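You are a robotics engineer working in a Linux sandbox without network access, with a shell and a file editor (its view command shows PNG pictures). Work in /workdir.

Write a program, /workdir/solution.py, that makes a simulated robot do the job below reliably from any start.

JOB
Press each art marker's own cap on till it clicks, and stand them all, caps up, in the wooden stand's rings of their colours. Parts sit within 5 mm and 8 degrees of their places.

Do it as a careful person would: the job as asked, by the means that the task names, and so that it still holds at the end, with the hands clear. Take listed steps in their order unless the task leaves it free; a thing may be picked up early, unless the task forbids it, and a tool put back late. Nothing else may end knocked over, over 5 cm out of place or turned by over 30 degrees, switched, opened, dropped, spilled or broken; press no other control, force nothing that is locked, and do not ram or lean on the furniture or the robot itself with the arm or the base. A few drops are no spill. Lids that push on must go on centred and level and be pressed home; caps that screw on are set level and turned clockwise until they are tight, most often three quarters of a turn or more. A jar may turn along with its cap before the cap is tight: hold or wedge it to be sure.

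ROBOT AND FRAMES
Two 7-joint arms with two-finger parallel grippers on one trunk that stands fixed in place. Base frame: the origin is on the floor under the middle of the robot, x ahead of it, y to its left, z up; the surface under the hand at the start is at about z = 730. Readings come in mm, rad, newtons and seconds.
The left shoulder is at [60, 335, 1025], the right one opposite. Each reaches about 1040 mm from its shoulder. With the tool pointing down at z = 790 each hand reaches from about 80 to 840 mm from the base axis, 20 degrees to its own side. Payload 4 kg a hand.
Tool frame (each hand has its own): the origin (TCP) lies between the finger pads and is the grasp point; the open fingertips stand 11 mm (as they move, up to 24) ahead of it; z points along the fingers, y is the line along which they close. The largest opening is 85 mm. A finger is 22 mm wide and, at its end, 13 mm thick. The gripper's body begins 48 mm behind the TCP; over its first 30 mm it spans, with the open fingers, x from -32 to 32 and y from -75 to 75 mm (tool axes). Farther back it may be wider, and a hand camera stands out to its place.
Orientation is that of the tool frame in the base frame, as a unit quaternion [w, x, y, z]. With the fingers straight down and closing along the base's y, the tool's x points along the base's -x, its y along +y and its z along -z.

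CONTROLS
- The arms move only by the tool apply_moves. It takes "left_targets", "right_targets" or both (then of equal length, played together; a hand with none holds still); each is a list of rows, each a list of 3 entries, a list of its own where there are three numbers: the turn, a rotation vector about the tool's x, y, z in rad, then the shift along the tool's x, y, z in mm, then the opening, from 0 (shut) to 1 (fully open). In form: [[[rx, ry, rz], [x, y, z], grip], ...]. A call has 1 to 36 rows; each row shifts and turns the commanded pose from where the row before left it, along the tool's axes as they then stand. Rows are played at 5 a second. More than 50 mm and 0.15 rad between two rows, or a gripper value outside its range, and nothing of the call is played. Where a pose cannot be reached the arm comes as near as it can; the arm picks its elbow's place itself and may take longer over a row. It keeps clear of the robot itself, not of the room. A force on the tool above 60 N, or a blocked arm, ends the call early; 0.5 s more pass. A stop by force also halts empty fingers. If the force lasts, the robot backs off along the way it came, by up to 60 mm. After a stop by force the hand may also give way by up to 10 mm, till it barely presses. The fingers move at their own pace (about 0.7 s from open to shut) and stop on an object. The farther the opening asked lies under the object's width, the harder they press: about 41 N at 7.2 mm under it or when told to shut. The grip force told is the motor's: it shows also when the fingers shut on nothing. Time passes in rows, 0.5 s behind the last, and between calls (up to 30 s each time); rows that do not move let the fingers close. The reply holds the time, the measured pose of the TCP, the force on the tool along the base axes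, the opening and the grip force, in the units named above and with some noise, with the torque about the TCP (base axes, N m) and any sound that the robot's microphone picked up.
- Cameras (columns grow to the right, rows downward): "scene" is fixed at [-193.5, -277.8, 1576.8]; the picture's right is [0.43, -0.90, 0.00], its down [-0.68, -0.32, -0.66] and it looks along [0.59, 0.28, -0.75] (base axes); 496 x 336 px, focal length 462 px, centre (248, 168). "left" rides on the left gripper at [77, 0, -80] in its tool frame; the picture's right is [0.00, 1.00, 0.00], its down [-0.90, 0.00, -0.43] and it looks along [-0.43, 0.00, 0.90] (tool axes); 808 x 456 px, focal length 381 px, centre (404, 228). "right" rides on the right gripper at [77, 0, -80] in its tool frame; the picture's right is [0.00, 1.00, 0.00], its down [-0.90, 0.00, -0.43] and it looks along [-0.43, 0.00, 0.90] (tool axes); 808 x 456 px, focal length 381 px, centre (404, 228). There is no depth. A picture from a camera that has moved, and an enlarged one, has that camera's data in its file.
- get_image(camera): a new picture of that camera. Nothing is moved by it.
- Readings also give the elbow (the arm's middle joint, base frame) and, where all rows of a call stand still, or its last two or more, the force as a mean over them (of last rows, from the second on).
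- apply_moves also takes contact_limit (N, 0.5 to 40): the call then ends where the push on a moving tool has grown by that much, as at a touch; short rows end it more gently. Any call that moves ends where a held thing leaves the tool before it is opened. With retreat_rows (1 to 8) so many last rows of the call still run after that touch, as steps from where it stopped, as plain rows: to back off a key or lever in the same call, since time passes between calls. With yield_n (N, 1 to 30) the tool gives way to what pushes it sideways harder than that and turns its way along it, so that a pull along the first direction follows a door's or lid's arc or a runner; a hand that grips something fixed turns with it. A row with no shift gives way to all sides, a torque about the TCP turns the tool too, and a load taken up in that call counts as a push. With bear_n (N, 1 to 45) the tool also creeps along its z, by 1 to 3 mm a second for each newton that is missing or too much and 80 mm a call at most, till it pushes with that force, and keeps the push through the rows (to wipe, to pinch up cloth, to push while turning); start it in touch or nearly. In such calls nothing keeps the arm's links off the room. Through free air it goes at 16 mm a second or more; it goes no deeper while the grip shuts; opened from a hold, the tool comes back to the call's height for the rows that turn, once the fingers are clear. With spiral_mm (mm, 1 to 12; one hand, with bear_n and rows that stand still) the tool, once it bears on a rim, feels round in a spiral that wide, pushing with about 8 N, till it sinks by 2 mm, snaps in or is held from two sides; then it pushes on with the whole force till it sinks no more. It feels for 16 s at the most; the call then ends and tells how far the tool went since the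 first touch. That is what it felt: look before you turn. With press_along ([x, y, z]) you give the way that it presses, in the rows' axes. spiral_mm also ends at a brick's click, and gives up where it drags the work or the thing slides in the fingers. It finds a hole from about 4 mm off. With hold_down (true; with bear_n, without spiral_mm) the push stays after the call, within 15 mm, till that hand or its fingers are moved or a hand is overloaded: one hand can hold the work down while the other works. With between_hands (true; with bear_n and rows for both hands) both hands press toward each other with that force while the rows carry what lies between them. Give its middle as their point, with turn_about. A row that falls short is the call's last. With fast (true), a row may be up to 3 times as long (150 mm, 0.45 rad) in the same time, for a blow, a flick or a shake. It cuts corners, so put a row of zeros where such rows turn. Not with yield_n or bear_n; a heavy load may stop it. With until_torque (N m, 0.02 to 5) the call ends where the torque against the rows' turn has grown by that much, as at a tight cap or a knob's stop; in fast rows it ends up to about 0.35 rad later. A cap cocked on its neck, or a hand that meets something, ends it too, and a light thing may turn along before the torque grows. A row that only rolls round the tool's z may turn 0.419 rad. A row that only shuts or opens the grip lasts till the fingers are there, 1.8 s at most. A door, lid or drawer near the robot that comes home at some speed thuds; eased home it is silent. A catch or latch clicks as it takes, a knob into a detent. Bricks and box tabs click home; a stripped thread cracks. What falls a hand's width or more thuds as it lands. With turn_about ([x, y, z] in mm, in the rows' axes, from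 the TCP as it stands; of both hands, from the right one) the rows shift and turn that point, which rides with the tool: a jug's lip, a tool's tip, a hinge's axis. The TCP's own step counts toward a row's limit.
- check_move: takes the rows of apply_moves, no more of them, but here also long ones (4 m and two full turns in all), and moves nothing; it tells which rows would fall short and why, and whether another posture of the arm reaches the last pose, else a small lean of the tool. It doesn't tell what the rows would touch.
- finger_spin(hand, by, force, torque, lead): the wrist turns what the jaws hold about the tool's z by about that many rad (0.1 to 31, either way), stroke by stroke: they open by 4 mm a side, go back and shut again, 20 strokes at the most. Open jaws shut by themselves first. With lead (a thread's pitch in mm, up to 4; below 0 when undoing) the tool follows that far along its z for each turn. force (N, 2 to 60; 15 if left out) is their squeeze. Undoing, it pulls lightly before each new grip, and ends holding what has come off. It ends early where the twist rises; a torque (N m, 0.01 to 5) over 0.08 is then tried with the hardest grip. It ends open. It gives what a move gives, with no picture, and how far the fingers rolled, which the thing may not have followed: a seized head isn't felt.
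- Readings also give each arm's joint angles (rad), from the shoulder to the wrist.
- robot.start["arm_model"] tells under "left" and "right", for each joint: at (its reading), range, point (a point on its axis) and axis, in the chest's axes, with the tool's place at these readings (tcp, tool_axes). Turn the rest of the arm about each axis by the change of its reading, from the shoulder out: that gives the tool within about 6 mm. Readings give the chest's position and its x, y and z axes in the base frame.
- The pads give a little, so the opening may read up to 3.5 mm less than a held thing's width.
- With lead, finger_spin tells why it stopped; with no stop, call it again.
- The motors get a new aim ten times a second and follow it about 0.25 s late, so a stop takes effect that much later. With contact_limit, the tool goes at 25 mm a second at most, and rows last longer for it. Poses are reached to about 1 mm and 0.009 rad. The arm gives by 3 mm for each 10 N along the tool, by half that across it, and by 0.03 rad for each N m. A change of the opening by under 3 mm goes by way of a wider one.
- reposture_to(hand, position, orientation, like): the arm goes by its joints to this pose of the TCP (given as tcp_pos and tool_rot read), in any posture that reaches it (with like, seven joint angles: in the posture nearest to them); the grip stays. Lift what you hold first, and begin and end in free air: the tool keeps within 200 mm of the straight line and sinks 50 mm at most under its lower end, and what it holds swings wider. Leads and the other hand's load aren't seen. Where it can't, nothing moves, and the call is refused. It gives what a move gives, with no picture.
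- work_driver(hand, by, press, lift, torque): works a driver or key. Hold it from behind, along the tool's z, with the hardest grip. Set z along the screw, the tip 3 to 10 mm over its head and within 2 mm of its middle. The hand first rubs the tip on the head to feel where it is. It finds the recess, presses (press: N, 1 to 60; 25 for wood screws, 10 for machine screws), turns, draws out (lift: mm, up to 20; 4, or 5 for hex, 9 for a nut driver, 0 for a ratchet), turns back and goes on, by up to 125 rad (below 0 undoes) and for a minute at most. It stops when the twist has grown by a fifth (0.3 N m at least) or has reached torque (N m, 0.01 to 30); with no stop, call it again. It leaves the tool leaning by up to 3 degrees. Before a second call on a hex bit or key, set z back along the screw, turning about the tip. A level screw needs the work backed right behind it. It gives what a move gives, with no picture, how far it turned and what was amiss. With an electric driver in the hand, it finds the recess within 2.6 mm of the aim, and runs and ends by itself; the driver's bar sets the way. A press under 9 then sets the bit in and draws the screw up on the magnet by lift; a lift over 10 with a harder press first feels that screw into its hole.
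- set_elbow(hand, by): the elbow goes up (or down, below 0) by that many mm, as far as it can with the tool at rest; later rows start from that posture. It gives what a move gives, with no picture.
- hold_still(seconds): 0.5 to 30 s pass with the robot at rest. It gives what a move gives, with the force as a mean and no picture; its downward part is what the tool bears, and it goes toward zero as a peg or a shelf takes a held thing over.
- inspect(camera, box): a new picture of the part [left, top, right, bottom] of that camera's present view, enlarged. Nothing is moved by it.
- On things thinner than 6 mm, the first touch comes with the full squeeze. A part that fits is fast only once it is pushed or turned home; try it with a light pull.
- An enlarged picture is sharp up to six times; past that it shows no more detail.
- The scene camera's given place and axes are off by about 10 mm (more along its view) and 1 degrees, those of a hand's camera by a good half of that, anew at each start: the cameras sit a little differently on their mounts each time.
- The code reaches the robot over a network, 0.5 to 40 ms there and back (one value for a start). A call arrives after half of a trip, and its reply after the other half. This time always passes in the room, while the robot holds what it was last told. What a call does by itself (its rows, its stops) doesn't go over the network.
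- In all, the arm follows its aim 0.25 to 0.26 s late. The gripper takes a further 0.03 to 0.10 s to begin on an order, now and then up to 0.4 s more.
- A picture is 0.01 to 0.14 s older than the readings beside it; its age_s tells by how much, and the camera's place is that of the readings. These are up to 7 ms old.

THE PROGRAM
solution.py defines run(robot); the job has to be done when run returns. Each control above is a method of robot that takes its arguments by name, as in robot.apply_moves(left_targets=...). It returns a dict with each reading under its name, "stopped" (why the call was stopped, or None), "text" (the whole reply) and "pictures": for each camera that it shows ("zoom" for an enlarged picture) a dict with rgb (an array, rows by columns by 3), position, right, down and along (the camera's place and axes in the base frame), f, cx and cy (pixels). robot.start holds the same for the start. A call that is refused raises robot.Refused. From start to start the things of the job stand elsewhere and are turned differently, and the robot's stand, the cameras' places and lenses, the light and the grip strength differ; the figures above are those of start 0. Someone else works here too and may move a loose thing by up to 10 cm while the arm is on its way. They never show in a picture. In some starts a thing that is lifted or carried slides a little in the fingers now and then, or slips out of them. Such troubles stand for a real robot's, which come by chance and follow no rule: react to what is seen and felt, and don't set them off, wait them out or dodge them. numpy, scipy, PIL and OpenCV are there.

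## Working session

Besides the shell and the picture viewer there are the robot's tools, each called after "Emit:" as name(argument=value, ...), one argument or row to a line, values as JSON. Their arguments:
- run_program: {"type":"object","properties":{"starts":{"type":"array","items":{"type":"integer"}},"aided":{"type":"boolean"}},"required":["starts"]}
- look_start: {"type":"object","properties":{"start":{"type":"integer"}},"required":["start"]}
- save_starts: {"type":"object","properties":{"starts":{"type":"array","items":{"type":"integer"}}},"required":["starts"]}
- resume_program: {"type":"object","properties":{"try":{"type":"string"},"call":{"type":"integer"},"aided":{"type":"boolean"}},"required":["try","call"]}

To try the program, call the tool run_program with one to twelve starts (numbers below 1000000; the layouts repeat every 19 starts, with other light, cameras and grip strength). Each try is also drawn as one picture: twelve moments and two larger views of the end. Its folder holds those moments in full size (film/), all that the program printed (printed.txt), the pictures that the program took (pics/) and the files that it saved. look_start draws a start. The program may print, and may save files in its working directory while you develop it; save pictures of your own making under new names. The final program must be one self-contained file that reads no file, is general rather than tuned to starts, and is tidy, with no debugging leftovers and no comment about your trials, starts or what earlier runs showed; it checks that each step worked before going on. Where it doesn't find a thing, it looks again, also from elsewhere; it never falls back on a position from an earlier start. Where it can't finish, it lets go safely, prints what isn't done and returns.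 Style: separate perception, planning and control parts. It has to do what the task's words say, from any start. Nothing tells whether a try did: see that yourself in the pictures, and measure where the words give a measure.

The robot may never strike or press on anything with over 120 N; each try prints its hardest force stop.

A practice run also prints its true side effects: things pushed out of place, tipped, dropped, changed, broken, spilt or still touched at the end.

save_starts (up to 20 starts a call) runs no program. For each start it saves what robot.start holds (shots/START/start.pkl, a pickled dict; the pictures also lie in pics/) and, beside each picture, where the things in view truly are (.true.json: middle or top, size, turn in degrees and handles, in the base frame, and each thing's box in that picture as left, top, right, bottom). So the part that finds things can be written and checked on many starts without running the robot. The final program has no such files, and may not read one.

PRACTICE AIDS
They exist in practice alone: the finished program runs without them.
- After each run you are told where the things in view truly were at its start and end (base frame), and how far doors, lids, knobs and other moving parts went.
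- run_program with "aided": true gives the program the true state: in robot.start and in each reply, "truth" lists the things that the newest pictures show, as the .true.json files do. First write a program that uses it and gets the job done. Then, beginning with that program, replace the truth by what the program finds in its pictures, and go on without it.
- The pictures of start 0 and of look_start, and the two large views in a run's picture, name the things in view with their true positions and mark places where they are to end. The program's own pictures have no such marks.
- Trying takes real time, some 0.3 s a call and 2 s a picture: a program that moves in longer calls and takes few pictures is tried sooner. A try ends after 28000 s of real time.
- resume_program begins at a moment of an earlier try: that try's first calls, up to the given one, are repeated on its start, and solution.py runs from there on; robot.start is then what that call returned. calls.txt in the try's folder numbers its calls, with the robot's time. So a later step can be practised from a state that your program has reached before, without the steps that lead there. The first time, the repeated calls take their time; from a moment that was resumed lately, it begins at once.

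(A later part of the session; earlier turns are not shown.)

```bash
cd /workdir/dev; cat src/c_plan.py src/d_control.py
```

```text
# ======================================================================================
# Planning
# ======================================================================================

SHOULDERS = {hand: np.array([60.0, 335.0 * SIDE[hand], 1025.0]) for hand in HANDS}
UPPER_ARM, FOREARM, WRIST_TO_TCP = 420.8, 314.4, 309.5
SWIVEL = rad(30)
TRAVEL_HEIGHT, HANGING_HEIGHT = 990.0, 1065.0
HAND_FOR = {MARKER: "left", CAPPED: "left", CAP: "right"}
# Where the camera is at a grasp: its heading from that of the rod. Capping needs the first.
FACING, BACKWARD, LENGTHWISE = (0.0,), (np.pi,), (np.pi / 2, -np.pi / 2)
CAP_GRIP_DEPTH, CAP_OPENING = 20.0, 26.0


# ---- The arms ----

def arm_shape(hand, pose, swivel):
    """Elbow and wrist, from the shoulder, with the elbow swung out so far from its top place."""
    wrist = pose.backed(WRIST_TO_TCP).p - SHOULDERS[hand]
    distance = np.linalg.norm(wrist, axis=-1, keepdims=True)
    line = wrist / distance
    along = np.clip((UPPER_ARM ** 2 - FOREARM ** 2) / distance / 2 + distance / 2, 0, UPPER_ARM)
    off_line = (np.cos(swivel) * unit(EZ - line * line[..., 2:])
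                + np.sin(swivel) * SIDE[hand] * unit(np.cross(EZ, line)))
    return along * line + np.sqrt(UPPER_ARM ** 2 - along ** 2) * off_line, wrist


def wrist_state(hand, pose, swivel):
    """The wrist's distance from the shoulder, its bend and its roll."""
    elbow, wrist = arm_shape(hand, pose, swivel)
    forearm = np.einsum("...ji,...j->...i", pose.R, unit(elbow - wrist))
    return (np.linalg.norm(wrist, axis=-1), np.arccos(-forearm[..., 2]),
            np.arctan2(SIDE[hand] * forearm[..., 1], -forearm[..., 0]))


def easy_posture(hand, pose):
    """Joint angles that give a pose with the elbow somewhat out, and that elbow's place."""
    elbow, wrist = arm_shape(hand, pose, SWIVEL)
    upper, fore = unit(elbow), unit(wrist - elbow)
    bend = np.arccos(np.clip(upper @ fore, -1, 1))
    at_shoulder = axes_from(unit(fore - np.cos(bend) * upper), upper)
    at_wrist = (at_shoulder @ turn(bend * EY)).T @ pose.R @ turn(np.pi * EZ)
    first, last = (Rotation.from_matrix(R).as_euler("ZYZ") for R in (at_shoulder, at_wrist))
    signs = np.array([-SIDE[hand], 1, SIDE[hand], 1, SIDE[hand], 1, SIDE[hand]])
    return signs * np.concatenate([first, [bend], last]), SHOULDERS[hand] + elbow


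def ease(hand, pose):
    """How easily an arm takes a pose: 1 is far from all of its limits, below 0 is out of reach."""
    margins = [np.ones(pose.p.shape[:-1])]
    for swivel in SWIVEL + rad([-15, 0, 15]):
        distance, bend, roll = wrist_state(hand, pose, swivel)
        margins += [(distance - 255) / 50, (725 - distance) / 50, (bend - 0.2) / 0.3,
                    (2.0 - bend) / 0.3, (2.95 - np.abs(roll)) / 0.4]
    return np.min(margins, axis=0)


def lean_and_spin(hand, pose, roll):
    """The tool's lean from the vertical, and its spin counted as the wrist winds to this roll."""
    z = pose.R[:, 2]
    lean = unit(np.cross(-EZ, z)) * np.arccos(np.clip(-z[2], -1, 1))
    spin = heading_of(-turn(lean).T @ pose.R[:, 0])
    about = heading_of(pose.p - SHOULDERS[hand]) + SIDE[hand] * (np.pi - roll)
    return np.append(lean, about + wrap(spin - about))


def plan_path(hand, start, roll, goals, step):
    """Poses, a row apart, on straight lines through the goals, that do not overwind the wrist."""
    path, attitude = [start], lean_and_spin(hand, start, roll)
    for goal in goals:
        start = path[-1]
        change = lean_and_spin(hand, goal, wrist_state(hand, goal, SWIVEL)[2]) - attitude
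        if np.linalg.norm(turn_vector(goal.R @ start.R.T)) < 0.3:
            change[3] = wrap(change[3])
        count = int(max(np.linalg.norm(goal.p - start.p) / step, np.linalg.norm(change) / 0.12)) + 1
        for share in np.arange(1, count + 1) / count:
            between = attitude + share * change
            path.append(Pose(start.p + share * (goal.p - start.p),
                             turn(between[:3]) @ turn(between[3] * EZ) @ DOWN))
        attitude = attitude + change
    return path


# ---- The gripper and what is in its way ----

def fingertip(opening):
    return np.interp(opening, (0, 26, 55, 85), (24.0, 23.7, 20.5, 11.0))


def clearance(poses, opening, obstacles):
    """For each pose, the least gap between the hand and obstacles given as rows x, y, z, radius."""
    near = np.linalg.norm(obstacles[:, :2] - poses.p[:, :2].mean(axis=0), axis=1) < 190
    obstacles = obstacles[near]
    x, y, z = np.moveaxis((obstacles[:, :3] - poses.p[:, None]) @ poses.R, -1, 0)
    half = opening / 2
    half_width = np.interp(-z, (-3, 27, 65), (half + 13, half + 31, max(half + 40, 68)))
    half_depth = np.interp(-z, (-3, 15), (11, 19))
    fingers = np.max([np.abs(y) - half_width, np.abs(x) - half_depth, z - fingertip(opening)], 0)
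    body = np.maximum(np.hypot(x, y) - 42, z + 48)
    camera = np.max([np.abs(x - 78) - 32, np.abs(y) - 25, z + 68], axis=0)
    return (np.min([fingers, body, camera], axis=0) - obstacles[:, 3]).min(axis=1, initial=100.0)


def stand_obstacles(stand, standing):
    """The rims of the stand's tiers and the markers that stand in it."""
    length, width = STAND_HALF
    points = []
    for top, (near, far) in zip(TIER_HEIGHTS, ((-width, 0), (0, width))):
        corners = np.array([[-length, near, top], [length, near, top], [length, far, top],
                            [-length, far, top], [-length, near, top]])
        points += [np.linspace(a, b, int(np.linalg.norm(b - a) / 6), endpoint=False)
                   for a, b in zip(corners, corners[1:])]
    return np.concatenate([spheres(stand.pose.apply(np.concatenate(points)), 0.0),
                           standing_obstacles(stand, standing)])


def standing_obstacles(stand, standing):
    points = [stand.seat(colour).at(np.arange(43.0, 140.0, 8.0)) for colour in standing]
    return spheres(np.reshape(points, (-1, 3)), CAP_RADIUS)


def spheres(points, radius):
    return np.column_stack([points, np.full(len(points), radius)])


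# ---- Grasps ----

@dataclass
class Grasp:
    hand: str
    pose: Pose
    opening: float
    width: float
    gap: float
    feasible: bool


def plan_grasp(hand, rod, sides, obstacles):
    """The best grasp from above of a lying rod, with the fingertips down on the table."""
    lengthwise = sides == LENGTHWISE
    width = LENGTH[CAP] if lengthwise else 2 * (CAP_RADIUS if rod.kind == CAP else BARREL_RADIUS)
    opening = width + 8.0
    stations = (21.0,) if rod.kind == CAP else (66.0, 56.0, 76.0)
    side, station, pitch, roll = combinations(sides, stations, rad(np.arange(-25, 26, 5)),
                                              rad(np.arange(-15, 16, 5)))
    R = (axes_from(level(heading_of(rod.axis) + side), -EZ) @ turns(EX, roll) @ turns(EY, pitch))
    lowest_corner = 11 * np.abs(R[:, 2, 0]) + (opening / 2 + 8) * np.abs(R[:, 2, 1])
    bite = (rod.middle[2] - TABLE - lowest_corner) / -R[:, 2, 2]
    poses = Pose(rod.at(station) + (bite - fingertip(opening))[:, None] * R[:, :, 2], R)
    gaps, eases = clearance(poses, opening, obstacles), ease(hand, poses)
    feasible = (gaps > 1.0) & (eases > 0) & (bite > 2.5)
    # Leaning the hand back toward the robot keeps it off whatever stands behind the work.
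    lean = 0.08 if rod.kind == CAP else 0.25
    scores = (100 * feasible + 2 * np.minimum(gaps, 8) + 6 * eases + 2 * np.minimum(bite, 4.5)
              + 8 * np.minimum(R[:, 0, 2], lean) - 6 * np.abs(roll) - 2 * np.abs(pitch)
              - 0.1 * np.abs(station - stations[0]))
    k = scores.argmax()
    return Grasp(hand, poses[k], opening, width, gaps[k], bool(feasible[k]))


def grasp_choices(rod):
    """The hands and sides from which a rod may be taken, the most useful first."""
    own = HAND_FOR[rod.kind]
    ways = (FACING, BACKWARD, LENGTHWISE) if rod.kind == CAP else (FACING, BACKWARD)
    return [(hand, sides) for hand in (own, OTHER[own]) for sides in ways]


def next_colour(colours, lying, stand, standing):
    """The colour whose marker, once it stands, is least in the way of what is still to be taken."""
    def room_left(colour):
        obstacles = stand_obstacles(stand, standing + [colour])
        near = [rod for rod in lying if rod.colour != colour
                and rod.distance_to(stand.ring(colour)) < 150]
        return min([7.0] + [plan_grasp(HAND_FOR[rod.kind], rod, FACING, obstacles).gap
                            for rod in near])

    return max(colours, key=room_left)


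def pose_holding(held, goal, closing):
    """The tool pose or poses that put a held rod on a goal, with the fingers closing this way."""
    R = axes_from(goal.axis, closing) @ axes_from(held.axis, EY).T
    return Pose(goal.origin - R @ held.origin, R)


def has_slid(last, seen):
    return np.linalg.norm(seen.middle - last.middle) > 6 or seen.axis @ last.axis < np.cos(rad(9))


def plan_lay_down(hand, held, home, taken, obstacles):
    """The pose that lays a held rod, easy to take again, on a free place near home, or None.

    It keeps to the robot's side of home, since tall things may stand behind the work.
    """
    slope = np.arcsin(held.axis[2])
    dx, dy, heading, pitch = combinations(np.arange(-160.0, 11.0, 10.0),
                                          np.arange(-160.0, 161.0, 10.0),
                                          rad(np.arange(-90, 91, 15)),
                                          np.unique(np.clip([0.0, slope / 2, slope], -0.3, 0.3)))
    half, axes = LENGTH[held.kind] / 2, level(heading)
    middles = np.column_stack([home[0] + dx, home[1] + dy,
                               np.full(len(dx), LYING_HEIGHT[held.kind])])
    probes = middles[:, None] + np.linspace(-half, half, 7)[:, None] * axes[:, None]
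    free, off_stand = (KDTree(points[:, :2]).query(probes[..., :2])[0].min(axis=1)
                       for points in (taken, obstacles))
    facing = axes_from(axes, -EZ)
    levelled = axes_from(unit(held.axis * [1, 1, 0]) + np.outer(np.tan(pitch), EZ), EZ)
    R, fall = facing @ levelled.transpose(0, 2, 1), half * np.abs(np.sin(slope - pitch))
    poses = Pose(middles + np.outer(fall, EZ) - R @ held.middle, R)
    eases = np.minimum(ease(hand, poses), ease(hand, poses.backed(250)))
    retake = ease(HAND_FOR[held.kind], Pose(middles + 16 * EZ, facing))
    scores = (np.minimum(free, 32) + 0.25 * np.minimum(off_stand, 80) + 15 * eases + 6 * retake
              - 0.06 * np.hypot(dx, dy) - 4 * np.abs(heading) - 0.3 * fall)
    for k in np.argsort(-scores):
        if min(free[k], off_stand[k]) > 16 and eases[k] > 0 \
                and clearance(poses[[k]], 50.0, obstacles)[0] > 15:
            return poses[k]
    return None


# ---- Looking ----

def plan_view(hand, target, distance, heading):
    """A pose that shows a target from this far, with the camera on about the heading's side."""
    spin, lean_x, lean_y = combinations(rad(np.arange(-60, 61, 20)), rad(np.arange(-30, 31, 10)),
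                                        rad(np.arange(-30, 31, 10)))
    R = turn(np.outer(lean_x, EX) + np.outer(lean_y, EY)) @ axes_from(level(heading + spin), -EZ)
    places = target - R @ (CAMERA_PLACE + distance * unit([-0.3, 0.0, 0.95]))
    places[:, 2] = np.maximum(places[:, 2], TRAVEL_HEIGHT)
    poses = Pose(places, R)
    return poses[(4 * np.minimum(ease(hand, poses), 0.7) - np.abs(spin)
                  - 2 * np.hypot(lean_x, lean_y)).argmax()]


def plan_sighting(over, held, stand, standing):
    """A pose near the one over a ring that shows the ring, and nothing coloured behind the tail."""
    coloured = np.concatenate([spheres(stand.pose.apply(RING_PLACES), RING_RADIUS),
                               standing_obstacles(stand, standing)])

    def fault(pose):
        x, _, z = pose.inverse().apply(stand.ring(held.colour)) - CAMERA_PLACE
        eye = pose.apply(CAMERA_PLACE)
        sight = unit(pose.apply(held.origin) - eye)
        gaps = np.linalg.norm(np.cross(coloured[:, :3] - eye, sight), axis=1) - coloured[:, 3]
        return (max(x + 0.05 * z, 0.0) + 3 * max(18.0 - gaps.min(), 0.0)
                - 200 * min(ease("right", pose), 0.2) + 0.1 * np.linalg.norm(pose.p - over.p))

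    steps = np.arange(-90.0, 91.0, 15.0)
    return min((over.shifted([dx, dy, 0.0]) for dx in steps for dy in steps), key=fault)


# ---- Capping, handing over and standing up ----

def meeting_point(stand):
    """Where the hands meet: in the air beside the stand, over the side where the caps lie."""
    return np.array([np.clip(stand.x - 30, 350, 540), np.clip(stand.y - 190, -260, -160), 960.0])


def plan_capping(marker, cap, stand, gap):
    """Poses of both hands that hold marker and cap in line, this far apart, from two sides."""
    axis = unit([-0.66, -0.6, -0.45])
    level_closing = unit(np.cross(-EZ, axis))
    nib = meeting_point(stand) + 40 * axis
    return {"left": pose_holding(marker, marker.placed(nib - LENGTH[MARKER] * axis, axis),
                                 turn(rad(45) * axis) @ level_closing),
            "right": pose_holding(cap, cap.placed(nib + (gap + LENGTH[CAP]) * axis, -axis),
                                  turn(rad(-45) * axis) @ -level_closing)}


def plan_offer(capped, stand):
    """The left hand's pose that holds the cap's end up toward the right hand."""
    axis = unit([-0.2, -1.0, 1.2])
    origin = meeting_point(stand) - BARREL_LENGTH * axis + 30 * EZ
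    return pose_holding(capped, capped.placed(origin, axis), -EX)


def hanging(colour, tilt):
    """A capped marker held by the end of its cap, with its tail tilted toward the camera."""
    axis = -np.array([np.sin(tilt), 0.0, np.cos(tilt)])
    cap_end = fingertip(0) * EZ + CAP_GRIP_DEPTH * axis
    return Rod(colour, CAPPED, cap_end - LENGTH[CAPPED] * axis, axis)


def hangs_well(held):
    """Whether a hanging marker is held far enough down its cap, and straight enough."""
    return held.end[2] < fingertip(0) - 9 and -0.2 < -held.axis[0] < 0.6


def crosswise(colour):
    """A capped marker held by the middle of its barrel, with its cap toward the camera."""
    return Rod(colour, CAPPED, np.array([-66.0, 0.0, 17.0]), EX)


def plan_takeover(wanted, capped):
    """The right hand's easiest closing direction that keeps the two cameras apart."""
    closings = turns(capped.axis, rad(np.arange(-40, 41, 10))) @ np.cross(capped.axis, EX)
    eases = ease("right", pose_holding(wanted, capped, -closings))
    return -closings[(eases - 0.02 * np.abs(np.arange(-4, 5))).argmax()]


def plan_insertion(held, stand, standing):
    """A score, and the right hand's closing direction, for lowering a held marker into its ring."""
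    seat, obstacles = stand.seat(held.colour), stand_obstacles(stand, standing)
    closings = level(rad(np.arange(0, 360, 5)))
    seated = pose_holding(held, seat, closings)
    entering = seated.shifted((HOLE_DEPTH + 15) * EZ)
    eases = np.minimum(ease("right", seated), ease("right", entering))
    gaps = clearance(seated, CAP_OPENING, obstacles)
    eyes = entering.p + entering.R @ CAMERA_PLACE
    sight = stand.ring(held.colour) + np.multiply.outer(np.linspace(0.2, 0.8, 13),
                                                        eyes - stand.ring(held.colour))
    sight_gaps = np.min([np.full(len(eyes), 25.0)]
                        + [stand.seat(colour).distance_to(sight).min(axis=0)
                           for colour in standing], axis=0)
    scores = 10 * eases + np.minimum(gaps, 12) + 0.2 * sight_gaps - 50 * ((eases < 0) | (gaps < 2))
    return scores.max(), closings[scores.argmax()]


def choose_hanging(colour, stand, standing):
    """How the marker should hang in the right hand: as straight as reach and room allow."""
    return max((hanging(colour, tilt) for tilt in rad([5, 12, 19, 26])),
               key=lambda held: plan_insertion(held, stand, standing)[0] - 6 * abs(held.axis[0]))


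def plan_over_ring(held, stand, closing):
    """The pose that has the tail over its ring and above all caps, leaning if reach needs it."""
    tail = np.append(stand.ring(held.colour)[:2], HANGING_HEIGHT - LENGTH[CAPPED] - 4)
    inward = unit((SHOULDERS["right"] - tail) * [1, 1, 0])
    poses = [pose_holding(held, held.placed(tail, EZ + np.tan(lean) * inward), closing)
             for lean in rad(np.arange(0, 29, 4))]
    return max(poses, key=lambda pose: min(ease("right", pose), 0.3))
# ======================================================================================
# Control
# ======================================================================================

FAST, SLOW, CREEP = 45.0, 12.0, 3.0
ROWS_A_CALL = 36
SHORT = "out of reach"


class Mishap(Exception):
    """A step did not work."""


class Lost(Mishap):
    """A thing was not found anywhere."""


class Arms:
    """Moves the hands from where they are measured to be, and takes their pictures."""

    def __init__(self, robot):
        self.robot = robot
        self.reading = robot.start
        self.sounds = ""
        self.openings = {hand: FULL_OPENING for hand in HANDS}
        self.cameras = {}

    def pose(self, hand):
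        w, x, y, z = self.reading[hand + "_tool_rot"]
        return Pose(np.array(self.reading[hand + "_tcp_pos"], float),
                    Rotation.from_quat([x, y, z, w]).as_matrix())

    def width(self, hand):
        return self.reading[hand + "_width"]

    def look(self, hand):
        picture = self.robot.get_image(camera=hand)["pictures"][hand]
        if hand not in self.cameras:
            self.cameras[hand] = Camera(picture)
        return Shot(picture, self.cameras[hand], self.pose(hand).p)

    def wait(self, seconds):
        self.reading = self.robot.hold_still(seconds=seconds)

    def _row(self, hand, start, end):
        return [turn_vector(start.R.T @ end.R).tolist(), (start.R.T @ (end.p - start.p)).tolist(),
                self.openings[hand] / FULL_OPENING]

    def _still(self, hand):
        return [[0.0] * 3, [0.0] * 3, self.openings[hand] / FULL_OPENING]

    def _rows(self, hand, goals, step):
        roll = self.reading[hand + "_joint angles"][6]
        path = plan_path(hand, self.pose(hand), roll, goals, step)
        return [self._row(hand, start, end) for start, end in zip(path, path[1:])]

    def _ask(self, control, **arguments):
        """Calls a control that moves. Returns why it fell short, or None."""
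        try:
            self.reading = control(**arguments)
        except self.robot.Refused as refusal:
            return str(refusal)
        self.sounds += str(self.reading.get("heard") or "")
        return self.reading["stopped"] or (SHORT if SHORT in self.reading["text"] else None)

    def _play(self, rows, **options):
        """Plays rows for one hand or both. Returns why they ended early, or None."""
        count = max(len(own) for own in rows.values())
        rows = {hand: own + [self._still(hand)] * (count - len(own)) for hand, own in rows.items()}
        for first in range(0, count, ROWS_A_CALL):
            targets = {hand + "_targets": own[first:first + ROWS_A_CALL]
                       for hand, own in rows.items()}
            trouble = self._ask(self.robot.apply_moves, **targets, **options)
            if trouble:
                return trouble
        return None

    def move(self, paths, step=FAST, slack=10.0):
        """Takes one hand or both through lists of poses in free air, and lets them come to rest."""
        trouble = self._play({hand: self._rows(hand, goals, step) + [self._still(hand)]
                              for hand, goals in paths.items()})
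        off = max(np.linalg.norm(self.pose(hand).p - goals[-1].p) for hand, goals in paths.items())
        if trouble and (trouble != SHORT or off > slack):
            raise Mishap(f"a move ended early: {trouble}")

    def relax(self, hand):
        """Brings an arm back to an easy posture where its elbow has strayed. The tool stays."""
        pose = self.pose(hand)
        angles, elbow = easy_posture(hand, pose)
        strayed = (np.linalg.norm(elbow - self.reading[hand + "_elbow"]) > 70
                   or np.abs(angles - self.reading[hand + "_joint angles"]).max() > 1.2)
        if strayed and np.abs(angles).max() < 3.0:
            self._ask(self.robot.reposture_to, hand=hand, position=pose.p.tolist(),
                      orientation=list(self.reading[hand + "_tool_rot"]), like=angles.tolist())

    def lift_elbow(self, hand):
        """Lifts an elbow that has sunk toward the table. The tool stays."""
        sag = easy_posture(hand, self.pose(hand))[1][2] - self.reading[hand + "_elbow"][2]
        if sag > 150:
            self._ask(self.robot.set_elbow, hand=hand, by=float(sag) - 50)

    def settle(self, hand, goal, step=FAST, point=np.zeros(3)):
        """Moves a hand to a pose, till a point that rides with the tool is just in its place."""
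        for _ in range(4):
            self.move({hand: [goal]}, step)
            off = np.linalg.norm(self.pose(hand).apply(point) - goal.apply(point))
            if off < 0.9:
                return
        if off > 3:
            raise Mishap(f"the {hand} hand stayed {off:.0f} mm off its aim")

    def feel(self, hand, shift, force, step=CREEP):
        """Shifts a hand till it meets this force. Returns whether it did."""
        rows = self._rows(hand, [self.pose(hand).shifted(shift)], step)
        trouble = self._play({hand: rows}, contact_limit=force)
        if trouble and "force" not in trouble:
            raise Mishap(f"a move ended early: {trouble}")
        return bool(trouble)

    def set_opening(self, hand, opening):
        """Opens or shuts the fingers. Returns the width that they then have."""
        self.openings[hand] = float(opening)
        self._play({hand: [self._still(hand)] * 2})
        return self.width(hand)
```

```bash
cd /workdir/dev; cat src/e_task.py
```

```text
# ======================================================================================
# The job
# ======================================================================================

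ROUNDS, ATTEMPTS = 3, 6
HOVER = 130.0
EMPTY = 8.0
# Where to try a marker's tail, from the middle of its ring, till it goes in.
TAIL_OFFSETS = np.concatenate([np.zeros((1, 3)), 3.2 * level(rad([0, 180, 60, 240, 120, 300]))])


class Job:
    def __init__(self, robot):
        self.arms = Arms(robot)
        self.stand = None
        self.lying, self.first_seen, self.last_seen = {}, {}, {}
        self.held, self.taken_at = {hand: None for hand in HANDS}, {}
        self.capped, self.standing = set(), []

    # ---- Getting about ----

    def go(self, goals):
        """Takes one hand or both up above all that is on the table, across, and down to a pose."""
        paths = {}
        for hand, goal in goals.items():
            held, pose = self.held[hand], self.arms.pose(hand)
            hangs = held and held.hangs
            up = pose.raised_to(HANGING_HEIGHT) if hangs else pose.backed_to(TRAVEL_HEIGHT)
            paths[hand] = [up, goal.backed_to(TRAVEL_HEIGHT)]
        self.arms.move(paths, slack=40.0)
        for hand, goal in goals.items():
            if goal.R[2, 2] < -0.85 and not self.held[hand]:
                self.arms.relax(hand)
        self.arms.move({hand: [goal] for hand, goal in goals.items()})

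    def make_way(self, hand, y):
        """Takes a hand aside, if need be, so that the other one can work at this y."""
        pose = self.arms.pose(hand)
        if SIDE[hand] * (pose.p[1] - y) < 290:
            place = np.array([np.clip(pose.p[0], 380, 560), y + 310 * SIDE[hand], 1030.0])
            self.go({hand: Pose(place, axes_from(EX, -EZ))})

    def travel(self, hand, goal):
        self.make_way(OTHER[hand], goal.p[1])
        self.go({hand: goal})

    def view(self, hand, target, distance=380.0, heading=0.0):
        self.travel(hand, plan_view(hand, target, distance, heading))
        return self.arms.look(hand)

    def obstacles(self):
        return stand_obstacles(self.stand, self.standing)

    # ---- Looking ----

    def survey(self):
        """Finds the stand, learns how the cameras sit, and notes where the things lie."""
        self.arms.move({hand: [self.arms.pose(hand).raised_to(1080),
                               Pose(np.array([330.0, 170 * SIDE[hand], 1080.0]), DOWN)]
                        for hand in HANDS})
        overview = {hand: self.arms.look(hand) for hand in HANDS}
        self.stand = find_stand(overview["left"]) or find_stand(overview["right"])
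        places = [np.array([x, y, TABLE]) for x in (450, 700) for y in (0, 300, -300)]
        while self.stand is None and places:
            place = places.pop(0)
            self.stand = find_stand(self.view("left" if place[1] >= 0 else "right", place))
        if self.stand is None:
            raise Mishap("the stand was not found")
        for hand in HANDS:
            self.learn_camera(hand, overview[hand])
        for hand in HANDS:
            for colour in COLOURS:
                self.note(overview[hand], colour, MARKER if hand == "left" else CAP, CLEAR)

    def learn_camera(self, hand, overview):
        shots = [overview]
        for heading in rad([-90, 0, -45, -135]) * SIDE[hand]:
            shots.append(self.view(hand, self.stand.pose.p + 50 * EZ, 330.0, heading))
            if len(shots) >= 3 and calibrate(self.arms.cameras[hand], shots):
                break
        self.stand = find_stand(shots[-1]) or self.stand

    def note(self, shot, colour, kind, least_score):
        """Looks for a lying thing in a picture and keeps its place. Returns it, or None."""
        rod = find_lying(shot, colour, kind, self.stand, least_score)
        known = self.lying.get((colour, kind))
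        if rod and kind == CAP:
            same = known and abs(known.axis @ rod.axis) > 0.7
            likely = known.axis if same else rod.middle - SHOULDERS["right"]
            rod = rod if rod.axis @ likely > 0 else rod.reversed()
        if rod:
            self.lying[colour, kind] = rod
            self.first_seen.setdefault((colour, kind), rod.middle)
        return rod

    def search(self, colour, kind):
        """Looks from one place after another for a thing that is not where it was thought to be."""
        known = self.lying.pop((colour, kind), None)
        last = known.middle if known else self.last_seen.get((colour, kind))
        side = SIDE[HAND_FOR[kind]]
        places = [] if last is None else [np.append(last[:2], TABLE)]
        places += [np.array([np.clip(self.stand.x + dx, 280, 760), self.stand.y + side * dy, TABLE])
                   for dy in (230, 0, -230, 460, -460) for dx in (-90, 110)]
        for heading, least_score in ((0.0, CLEAR), (rad(-90), FAIR)):
            for place in places:
                hand = "left" if place[1] > self.stand.y else "right"
                shot = self.view(hand, place, heading=heading * SIDE[hand])
                if self.note(shot, colour, kind, least_score):
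                    return
        if kind == CAPPED:
            self.capped.discard(colour)
        raise Lost(f"the {kind} was not found")

    def check_grip(self, hand):
        if self.arms.width(hand) < EMPTY:
            raise Mishap(f"the {self.held[hand].kind} has left the {hand} hand")

    def check_hold(self, hand):
        """Measures how the thing sits in a hand's fingers, if that shows. Returns the picture.

        A marker or cap that has slid is laid down, to be taken up afresh.
        """
        self.check_grip(hand)
        shot, last = self.arms.look(hand), self.held[hand]
        held = self.held[hand] = find_held(shot, last) or last
        self.last_seen[held.colour, held.kind] = shot.tool.p
        if has_slid(last, held):
            if held.kind != CAPPED:
                self.lay_down(hand)
            raise Mishap(f"the {held.kind} had slid in the {hand} hand")
        return shot

    def in_hand(self, hand):
        return self.held[hand].carried(self.arms.pose(hand))

    # ---- Taking up and laying down ----

    def choose_grasp(self, rod, obstacles):
        """The most useful grasp that is feasible, else the one with the most room."""
        grasps = []
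        for hand, sides in grasp_choices(rod):
            grasps.append(plan_grasp(hand, rod, sides, obstacles))
            if grasps[-1].feasible:
                return grasps[-1]
        grasp = max(grasps, key=lambda g: g.gap + 20 * min(ease(g.hand, g.pose), 0))
        if grasp.gap < -5:
            del self.lying[rod.colour, rod.kind]
            raise Mishap(f"there is no room to take the {rod.kind}")
        return grasp

    def approach(self, colour, kind):
        """Brings a hand over a thing, looking again till it is seen close by. Returns the grasp."""
        grasp, clutter = None, np.zeros((0, 4))
        for _ in range(5):
            if (colour, kind) not in self.lying:
                self.search(colour, kind)
            last, rod = grasp, self.lying[colour, kind]
            grasp = self.choose_grasp(rod, np.concatenate([self.obstacles(), clutter]))
            hand = grasp.hand
            if self.held[hand]:
                self.lay_down(hand)
            self.arms.openings[hand] = grasp.opening
            hover = grasp.pose.backed(HOVER)
            if last and last.hand == hand and np.linalg.norm(last.pose.p - grasp.pose.p) < 15 \
                    and np.linalg.norm(turn_vector(last.pose.R @ grasp.pose.R.T)) < rad(25):
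                return grasp
            self.travel(hand, hover)
            shot = self.arms.look(hand)
            self.check_stand(shot)
            rod = self.note(shot, colour, kind, FAINT)
            if rod is None:
                self.search(colour, kind)
                grasp = None
            clutter = spheres(find_clutter(shot, self.lying[colour, kind]), 1.0)
        raise Mishap(f"the {kind} was not seen from close by")

    def grip(self, grasp, rod):
        """Comes down on a rod, sees that it is still there, and shuts the fingers on it."""
        hand, pose = grasp.hand, grasp.pose
        self.arms.move({hand: [pose.backed(90), pose.backed(24)]}, 30.0)
        self.arms.settle(hand, pose.backed(24), point=fingertip(grasp.opening) * EZ)
        if not shows_lying(self.arms.look(hand), rod):
            raise Mishap(f"the {rod.kind} was no longer in its place")
        self.arms.feel(hand, 27 * pose.R[:, 2], 4.0)
        if self.arms.pose(hand).p[2] > pose.p[2] + 4:
            raise Mishap(f"the fingers met something above the {rod.kind}")
        if abs(self.arms.set_opening(hand, 0) - grasp.width) > 3.5:
            self.arms.set_opening(hand, grasp.opening)
            raise Mishap(f"the fingers did not close on the {rod.kind}")

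    def pick_up(self, colour, kind):
        """Takes a thing from the table with whichever hand can. Returns that hand."""
        grasp = self.approach(colour, kind)
        hand, pose = grasp.hand, grasp.pose
        try:
            self.grip(grasp, self.lying[colour, kind])
            self.held[hand] = self.lying.pop((colour, kind)).carried(self.arms.pose(hand).inverse())
            self.taken_at[hand], self.last_seen[colour, kind] = pose, pose.p
        finally:
            self.arms.move({hand: [pose.backed(HOVER)]}, 30.0)
        return hand

    def fetch(self, colour, kind):
        """Gets a thing into its hand, front end toward the camera, or a step nearer to that."""
        hand = self.pick_up(colour, kind)
        if hand == HAND_FOR[kind] and self.held[hand].axis[0] > 0.7:
            shot = self.check_hold(hand)
            if kind != CAP or shows_mouth(shot, self.in_hand(hand)):
                return
            self.held[hand] = self.held[hand].reversed()
        self.lay_down(hand)

    def lay_down(self, hand):
        """Lays what a hand holds on a free part of the table, about where it lay at first."""
        if self.held[hand].hangs:
            self.hand_back()
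            hand = "left"
        held = self.held[hand]
        x, y, _ = self.first_seen[held.colour, CAP if held.kind == CAP else MARKER]
        home = np.array([x, SIDE[hand] * max(SIDE[hand] * y, -100.0), TABLE])
        shots = [self.view(hand, home + [0.0, SIDE[hand] * dy, 0.0]) for dy in (-60, 100)]
        pose = plan_lay_down(hand, held, home, find_taken(shots, home), self.obstacles())
        if pose is None:
            raise Mishap(f"there is no place to lay the {held.kind} down")
        self.set_down(hand, pose)

    def put_back(self, hand):
        """Sets down what a hand holds where that hand last took a thing."""
        pose = self.taken_at[hand]
        rod = self.held[hand].carried(pose)
        self.set_down(hand, pose.shifted(max(TABLE - min(rod.origin[2], rod.end[2]), 0.0) * EZ))

    def set_down(self, hand, pose):
        """Lowers what a hand holds from above a pose till it touches, lets it go, and leaves it."""
        self.travel(hand, pose.shifted(50 * EZ))
        self.check_grip(hand)
        if not self.arms.feel(hand, -70 * EZ, 3.0):
            raise Mishap("the table was not felt")
        rod = self.in_hand(hand)
        self.arms.set_opening(hand, self.arms.width(hand) + 9)
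        self.held[hand], self.lying[rod.colour, rod.kind] = None, rod.laid()
        self.arms.move({hand: [self.arms.pose(hand).backed(HOVER)]}, 30.0)

    # ---- Capping ----

    def try_cap(self, force):
        """Lines the cap up and pushes it on. Returns whether it clicked; if not, takes it off."""
        self.check_hold("left")
        shot = self.check_hold("right")
        marker, cap = self.in_hand("left"), self.held["right"]
        marker = find_offered(shot, marker, self.arms.pose("left").R[:, 1]) or marker
        self.held["left"] = marker.carried(self.arms.pose("left").inverse())
        in_line = cap.placed(marker.at(LENGTH[MARKER] + 5 + LENGTH[CAP]), -marker.axis)
        start = pose_holding(cap, in_line, self.arms.pose("right").R[:, 1])
        self.arms.settle("right", start, SLOW, cap.end)
        self.arms.sounds = ""
        self.arms.feel("right", -(40 + 1.5 * force) * marker.axis, force)
        if "snap" in self.arms.sounds:
            return True
        self.arms.move({"right": [start, start.shifted(15 * marker.axis)]}, SLOW)
        return False

    def press_cap(self):
        """Brings cap and marker together and presses the cap on till it clicks."""
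        poses = plan_capping(self.held["left"], self.held["right"], self.stand, 25.0)
        self.make_way("right", poses["left"].p[1] + 60)
        self.go({hand: poses[hand].backed(70) for hand in HANDS})
        self.arms.lift_elbow("right")
        self.arms.move({hand: [poses[hand]] for hand in HANDS})
        if not (self.try_cap(10.0) or self.try_cap(14.0)):
            self.empty_hands()
            raise Mishap("the cap did not click")
        self.held["left"].kind, self.held["right"] = CAPPED, None
        self.capped.add(self.held["left"].colour)
        self.arms.set_opening("right", 40)
        self.arms.move({"right": [self.arms.pose("right").backed(90)]}, 25.0)

    # ---- From hand to hand ----

    def pass_on(self, giver, approach, width):
        """The other hand comes in by this shift and grips the marker, and the giver lets go."""
        taker = OTHER[giver]
        outside, opening = self.arms.pose(taker), self.arms.openings[taker]
        if self.arms.feel(taker, approach, 4.0, 5.0) \
                or abs(self.arms.set_opening(taker, 0) - width) > 3.5:
            self.arms.set_opening(taker, opening)
            self.arms.move({taker: [outside, outside.shifted(-approach)]})
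            raise Mishap(f"the {taker} hand did not get hold of the marker")
        self.held[taker] = self.in_hand(giver).carried(self.arms.pose(taker).inverse())
        self.held[giver] = None
        self.arms.set_opening(giver, 40)
        self.arms.move({giver: [self.arms.pose(giver).backed(90)]}, 25.0)

    def hand_over(self):
        """The right hand takes the capped marker from the left one, by the end of its cap."""
        wanted = choose_hanging(self.held["left"].colour, self.stand, self.standing)
        offer = plan_offer(self.held["left"], self.stand)
        capped = self.held["left"].carried(offer)
        closing = plan_takeover(wanted, capped)
        self.arms.openings["right"] = 36.0
        self.make_way("right", offer.p[1] + 150)
        waiting = pose_holding(wanted, capped.shifted(110 * capped.axis), closing)
        self.arms.move({"left": [self.arms.pose("left").raised_to(TRAVEL_HEIGHT), offer],
                        "right": [waiting]})
        self.check_hold("left")
        capped = self.in_hand("left")
        outside = pose_holding(wanted, capped.shifted(32 * capped.axis), closing)
        self.arms.settle("right", outside, point=wanted.end)
        self.pass_on("left", -32 * capped.axis, 2 * CAP_RADIUS)

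    def hand_back(self):
        """The left hand takes the hanging marker back by its barrel."""
        held = self.held["right"]
        taking = plan_offer(crosswise(held.colour), self.stand)
        capped = crosswise(held.colour).carried(taking)
        giving = pose_holding(held, capped, plan_takeover(held, capped))
        self.travel("right", giving.shifted(50 * EZ))
        self.arms.openings["left"] = 70.0
        self.arms.move({"right": [giving]})
        self.go({"left": taking.backed(60)})
        self.check_grip("right")
        self.pass_on("right", 60 * taking.R[:, 2], 2 * BARREL_RADIUS)

    # ---- Standing up ----

    def check_stand(self, shot):
        """Takes the stand's place from a picture, if it shows it. Returns how far off it was."""
        seen = find_stand(shot)
        if seen is None:
            return 0.0
        last, self.stand = self.stand, seen
        return max(np.linalg.norm(seen.ring(colour) - last.ring(colour)) for colour in COLOURS)

    def tail_above_ring(self, height, closing):
        held = self.held["right"]
        goal = self.stand.seat(held.colour).shifted((HOLE_DEPTH + height) * EZ)
        return pose_holding(held, goal, closing)

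    def bring_over_ring(self):
        """Measures marker and stand, and hangs it over its ring. Returns the closing direction."""
        held = self.held["right"]
        _, closing = plan_insertion(held, self.stand, self.standing)
        over = plan_over_ring(held, self.stand, closing)
        self.make_way("left", over.p[1])
        self.travel("right", plan_sighting(over, held, self.stand, self.standing))
        self.check_stand(self.check_hold("right"))
        held = self.held["right"]
        if not hangs_well(held):
            self.hand_back()
            raise Mishap("the marker hung badly in the fingers")
        _, closing = plan_insertion(held, self.stand, self.standing)
        self.arms.move({"right": [plan_over_ring(held, self.stand, closing),
                                  self.tail_above_ring(25, closing)]}, 30.0)
        self.check_grip("right")
        return closing

    def lower_into_ring(self, closing):
        """Lowers the marker by feel to the bottom of its hole; where it meets the rim, anew."""
        held = self.held["right"]
        for offset in TAIL_OFFSETS:
            start = self.tail_above_ring(12, closing).shifted(offset)
            self.arms.settle("right", start, SLOW, held.origin)
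            self.arms.feel("right", -(HOLE_DEPTH + 26) * EZ, 4.0)
            self.check_grip("right")
            depth = self.stand.ring(held.colour)[2] - self.in_hand("right").origin[2]
            if -12 < depth - HOLE_DEPTH < 7:
                return
            self.arms.move({"right": [start]}, SLOW)
        self.check_stand(self.view("left", self.stand.pose.p + 50 * EZ, 330.0, rad(-90)))
        raise Mishap("the marker did not go into its ring")

    def stand_up(self):
        """Stands the marker in the right hand in its ring, lets it go, and sees that it stands."""
        colour = self.held["right"].colour
        closing = self.bring_over_ring()
        shot = self.arms.look("right")
        if self.check_stand(shot) > 8 or shows_shifted(shot, self.held["right"]):
            closing = self.bring_over_ring()
        self.lower_into_ring(closing)
        self.arms.set_opening("right", CAP_OPENING)
        self.held["right"] = None
        self.standing.append(colour)
        self.arms.move({"right": [self.arms.pose("right").shifted(70 * EZ)]}, 20.0)
        if not shows_standing(self.arms.look("right"), self.stand.seat(colour)):
            self.inspect([colour])

    def inspect(self, colours):
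        """Looks from several sides whether these markers stand, and keeps the result."""
        doubtful = list(colours)
        for hand, heading in (("right", 90), ("left", -90), ("right", 30), ("left", -30)):
            if not doubtful:
                break
            shot = self.view(hand, self.stand.pose.p + 90 * EZ, 300.0, rad(heading))
            self.check_stand(shot)
            doubtful = [colour for colour in doubtful
                        if not shows_standing(shot, self.stand.seat(colour))]
        self.standing = [colour for colour in COLOURS
                         if colour in [*self.standing, *colours] and colour not in doubtful]

    # ---- The whole ----

    def attempt(self, step, *arguments):
        """Does a step and notes what has left the fingers. Returns what went wrong, or None."""
        trouble = None
        try:
            step(*arguments)
        except Mishap as mishap:
            trouble = mishap
            print(f"A step did not work: {mishap}.")
        for hand, held in self.held.items():
            if held and self.arms.width(hand) < EMPTY:
                print(f"The {held.colour} {held.kind} slipped out of the {hand} hand.")
                self.held[hand] = None
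                self.arms.wait(2.0)
        return trouble

    def next_step(self, colour):
        left, right = (self.held[hand] and self.held[hand].kind for hand in HANDS)
        if right == CAPPED:
            self.stand_up()
        elif left == CAPPED:
            self.hand_over()
        elif colour in self.capped:
            self.fetch(colour, CAPPED)
        elif left == MARKER and right == CAP:
            self.press_cap()
        else:
            self.fetch(colour, CAP if left == MARKER else MARKER)

    def empty_hands(self):
        for put_down in 3 * [self.lay_down] + 2 * [self.put_back]:
            for hand in HANDS:
                if self.held[hand]:
                    self.attempt(put_down, hand)
        if any(self.held.values()):
            raise Mishap("a hand could not be emptied")

    def finish(self, colour):
        """Works on one colour till its marker stands or too much has gone wrong."""
        mishaps = 0
        for _ in range(4 * ATTEMPTS):
            if colour in self.standing or mishaps >= ATTEMPTS:
                break
            trouble = self.attempt(self.next_step, colour)
            mishaps += ATTEMPTS if isinstance(trouble, Lost) else bool(trouble)
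        self.empty_hands()

    def run(self):
        self.survey()
        for _ in range(ROUNDS):
            todo = [colour for colour in COLOURS if colour not in self.standing]
            if not todo:
                break
            while todo:
                colour = next_colour(todo, list(self.lying.values()), self.stand, self.standing)
                todo.remove(colour)
                self.finish(colour)
            self.attempt(self.inspect, COLOURS)
        for hand in HANDS:
            self.make_way(hand, self.stand.y)


def run(robot):
    job = Job(robot)
    try:
        job.run()
    except Mishap as mishap:
        print(f"Stopped: {mishap}")
    missing = [colour for colour in COLOURS if colour not in job.standing]
    print("Not done: " + ", ".join(missing) if missing else "All markers are capped and stand.")
```

```bash
cd /workdir/dev; cat t33.py; cat ed.py; cat devtail.py; cat build.py; cat tr.sh; cat ev.py; ls ../runs | tail -30
```

```text
from ev import *
import sys
def upright(shot,colour):
    best=(0,None)
    for p in shot.patches(colour,TABLE+21,150,3500)[:7]:
        o=level_grid(np.append(p[:2],TABLE),7.5,1.5).reshape(-1,3)
        sc=rod_scores(shot,colour,CAP,o,np.tile(EZ,(len(o),1)))
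        if sc.max()>best[0]: best=(sc.max(),o[sc>sc.max()-.02].mean(axis=0))
    return best
for run in sys.argv[1:]:
    E,log=load(run); rows=[]
    for e in E:
        if e.where[-1] not in('approach','view') or 'learn_camera' in e.where or 'inspect' in e.where: continue
        s=e.shot
        for c in COLOURS:
            if c in e.standing or any(h and h[0]==c and h[1]!=MARKER for h in e.held.values()): continue
            if e.hand=='left' and not(run.endswith('42') and c=='purple'): continue
            r=find_lying(s,c,CAP,Stand(*e.stand),0.01); ls=rod_score(s,r) if r else 0
            us,o=upright(s,c)
            if o is None: continue
            th=np.degrees(np.arctan2(np.linalg.norm((o-s.eye)[:2]),s.eye[2]-750))
            up=run.endswith('42') and c=='purple' and 457<e.call<1200
            if up or (us>0.6 and us>ls-0.25): print(run,e.call,e.where[-1],c,'UP' if up else '  ','lying %.2f upright %.2f'%(ls,us),'angle %.0f'%th,o[:2])
            rows.append(ls)
    print(run,len(rows))
class Ed:
    def __init__(s,p): s.p='/workdir/dev/'+p; s.s=open(s.p).read()
    def rep(s,a,b):
        assert s.s.count(a)==1,(s.s.count(a),a)
        s.s=s.s.replace(a,b)
    def between(s,a,b,new):
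        i=s.s.index(a); j=s.s.index(b,i) if b else len(s.s); s.s=s.s[:i]+new+s.s[j:]
    def save(s): open(s.p,'w').write(s.s)

# ---- development recorder (not part of the final program) ----
import pickle, functools, traceback, time
np.set_printoptions(precision=1, suppress=True, linewidth=220)
_T=open('trace.txt','w'); _LOG=[]; _EV=[]; _JOB=[]
def _say(*a): print(f'[{len(_LOG)}]',*a,file=_T,flush=True)
class _Rec:
    def __init__(s,r): s.r=r; s.start=r.start; s.Refused=r.Refused
    def __getattr__(s,name):
        def f(**kw):
            try: rep=getattr(s.r,name)(**kw)
            except s.r.Refused as e:
                _LOG.append((name,kw,{'refused':str(e)})); _say('REFUSED',name,e); raise
            _LOG.append((name,kw,{k:v for k,v in rep.items() if k!='pictures'}))
            if rep.get('t',0)>TLIMIT: raise TimeoutError('time limit of the trial')
            odd=[l[:230] for l in rep['text'].split('\n') if name!='get_image' and not l.startswith(('t:','left_','right_','chest','left joints','right joints'))]
            if odd: _say('   !!',name,odd)
            return rep
        return f
def _swivel(h,r):
    pose=Pose(np.array(r[h+'_tcp_pos']),Rotation.from_quat(r[h+'_tool_rot'][1:]+r[h+'_tool_rot'][:1]).as_matrix())
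    u=unit(pose.backed(309.5).p-SHOULDERS[h]); e=np.array(r[h+'_elbow'])-SHOULDERS[h]
    return np.degrees(np.arctan2(e@unit(np.cross(EZ,u))*SIDE[h],e@unit(EZ-u*u[2])))
def _wrap(cls,name):
    f=getattr(cls,name)
    @functools.wraps(f)
    def g(s,*a,**k):
        _say('>',name,*[x for x in a if isinstance(x,str)],'t=%.0f'%s.arms.reading['t'],'sw %.0f %.0f'%tuple(_swivel(h,s.arms.reading) for h in HANDS))
        try: return f(s,*a,**k)
        except Mishap as e:
            _say('MISHAP',name,e); raise
    setattr(cls,name,g)
for _n in ('survey','search','fetch','lay_down','put_back','press_cap','hand_over','hand_back','stand_up','inspect','finish'): _wrap(Job,_n)
_look=Arms.look
def _look2(s,hand):
    shot=_look(s,hand); j=_JOB[0]
    import copy,sys
    _EV.append(dict(call=len(_LOG),hand=hand,tcp=shot.tool.p,cast=shot.camera.cast,turn=shot.camera.turn,shift=shot.camera.shift,
        held={h:(r and (r.colour,r.kind,r.origin,r.axis)) for h,r in j.held.items()},poses={h:(s.pose(h).p,s.pose(h).R) for h in HANDS},
        stand=j.stand and (j.stand.x,j.stand.y,j.stand.heading),standing=list(j.standing),
        where=[f.name for f in traceback.extract_stack()[:-1] if hasattr(Job,f.name)],
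        lying={k:(r.origin,r.axis) for k,r in j.lying.items()}))
    return shot
Arms.look=_look2
_held=find_held
def find_held(shot,guess):
    r=_held(shot,guess)
    if r is None: _say('   held',guess.kind,'NOT SEEN')
    else: _say('   held',guess.kind,'mid',r.middle,'d',r.middle-guess.middle,'daxis',np.degrees(np.cross(guess.axis,r.axis)),'score %.2f'%rod_score(shot,r.carried(shot.tool),hidden_stretch(r)))
    return r
_off=find_offered
def find_offered(shot,guess,closing):
    r=_off(shot,guess,closing)
    _say('   offered',*(('NOT SEEN',) if r is None else ('dnib',(r.end-guess.end)@axes_from(guess.axis,closing),'score %.2f'%rod_score(shot,r,(-9,88)))))
    return r
_lying=shows_lying
def shows_lying(shot,rod):
    r=_lying(shot,rod); _EV[-1]['target']=(rod.colour,rod.kind,rod.origin,rod.axis)
    if not r: _say('   lying',rod.colour,rod.kind,'NOT SEEN')
    return r
_std=shows_standing
def shows_standing(shot,seat):
    r=_std(shot,seat)
    if not r: _say('   standing',seat.colour,'NOT SEEN')
    return r
_feel=Arms.feel
def _feel2(s,hand,shift,force,step=CREEP):
    p=s.pose(hand).p; r=_feel(s,hand,shift,force,step)
    _say('   feel',hand,r,'went %.1f of %.1f'%((s.pose(hand).p-p)@unit(shift),np.linalg.norm(shift)),'z %.1f'%s.pose(hand).p[2],'F',np.array(s.reading[hand+'_force']),'tip',_JOB[0].held[hand] and _JOB[0].in_hand(hand).origin)
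    return r
Arms.feel=_feel2
_init=Job.__init__
def _init2(s,r): _init(s,r); _JOB.append(s)
Job.__init__=_init2
_fin=Job.finish
def _fin2(s,c):
    if len(s.standing)>=LIMIT or s.arms.reading['t']>TLIMIT: return
    _fin(s,c)
Job.finish=_fin2
_run=run
def run(robot):
    try: _run(_Rec(robot))
    except Exception: traceback.print_exc(file=_T); print('CRASH',traceback.format_exc()[-600:])
    finally:
        _T.flush(); pickle.dump(({k:v for k,v in robot.start.items() if k!='pictures'},_LOG,_EV),open('log.pkl','wb'))
import sys,glob
src='\n\n'.join(open(f).read().rstrip('\n')+'\n' for f in sorted(glob.glob('/workdir/dev/src/*.py')))
if len(sys.argv)>1 and sys.argv[1]=='final': open('/workdir/solution.py','w').write(src)
else:
    lim=sys.argv[1] if len(sys.argv)>1 else '8'; tl=sys.argv[2] if len(sys.argv)>2 else '3000'
    open('/workdir/solution.py','w').write(src+f'\nLIMIT={lim}; TLIMIT={tl}\n'+open('/workdir/dev/devtail.py').read())
#!/bin/bash
# tr.sh run from to : trace lines of calls in a range
awk -v a=$2 -v b=$3 '{n=substr($1,2)+0} n>=a && n<=b' /workdir/runs/$1/trace.txt | grep -v '!! apply_moves \["stopped in row [0-9]* ([a-z]* hand): the force on the tool changed' | cut -c1-${4:-210}
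"""Loads the shots of a recorded run."""
import pickle,json,glob,numpy as np,cv2
from PIL import Image
import lib
from lib import *
from data import mont
class Ev:
    def __init__(s,run,e,log):
        s.__dict__.update(e); s.run=run; s.rep=log[e['call']-1][2]
        s.truth={t['name']:t for t in s.rep.get('truth',[])}
    @property
    def shot(s):
        if not hasattr(s,'_s'):
            f=s.file
            pic=json.load(open(f+'.json')); pic['rgb']=np.array(Image.open(f+'.png').convert('RGB'))
            cam=Camera.__new__(Camera); cam.cast,cam.turn,cam.shift=s.cast,s.turn,s.shift
            s._s=Shot(pic,cam,s.tcp)
        return s._s
    def rod(s,h): return s.held[h] and Rod(*s.held[h])
    def pose(s,h): return Pose(*s.poses[h])
def load(run):
    run=sorted(glob.glob(f'/workdir/runs/{run}*'),key=len)[0]
    st,log,ev=pickle.load(open(run+'/log.pkl','rb'))
    E=[Ev(run,e,log) for e in ev]
    files=sorted((f[:-4] for f in glob.glob(run+'/pics/*.png') if not f.split('/')[-1].startswith('000')),key=lambda f:int(f.split('/')[-1].split('_')[0]))
    for e,f in zip(E,files): e.file=f
    return E[:len(files)],log
PAL=np.array([[255,0,0],[255,140,0],[255,255,0],[0,200,0],[0,200,200],[0,0,255],[140,0,255],[255,130,200],[150,110,70],[220,220,220],[0,0,0]],np.uint8)
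def draw(shot,rods=(),pts=None,classes=False,text=''):
    im=(PAL[shot.classes] if classes else shot.rgb.astype(np.uint8)).copy()
    for r in rods:
        if r is None: continue
        for p in shot.project(rod_outline(r,shot.eye).points): cv2.circle(im,tuple(int(v) for v in np.clip(np.rint(p),-1e4,1e4)),1,(0,255,0) if r.colour!='green' else (255,0,255),-1)
    if pts is not None and len(pts):
        for p in shot.project(pts): cv2.circle(im,tuple(int(v) for v in np.clip(np.rint(p),-1e4,1e4)),1,(255,0,255),-1)
    cv2.putText(im,text,(4,22),0,0.7,(255,255,255),2)
    return im
012_start11
012_start14
012_start15
012_start20
012_start7
012_start9
013_start21
013_start22
013_start23
013_start24
013_start25
013_start26
013_start27
013_start28
013_start29
013_start30
013_start31
013_start32
014_start33
014_start34
014_start35
014_start36
014_start37
014_start38
014_start39
014_start40
014_start41
014_start42
014_start43
014_start44
```

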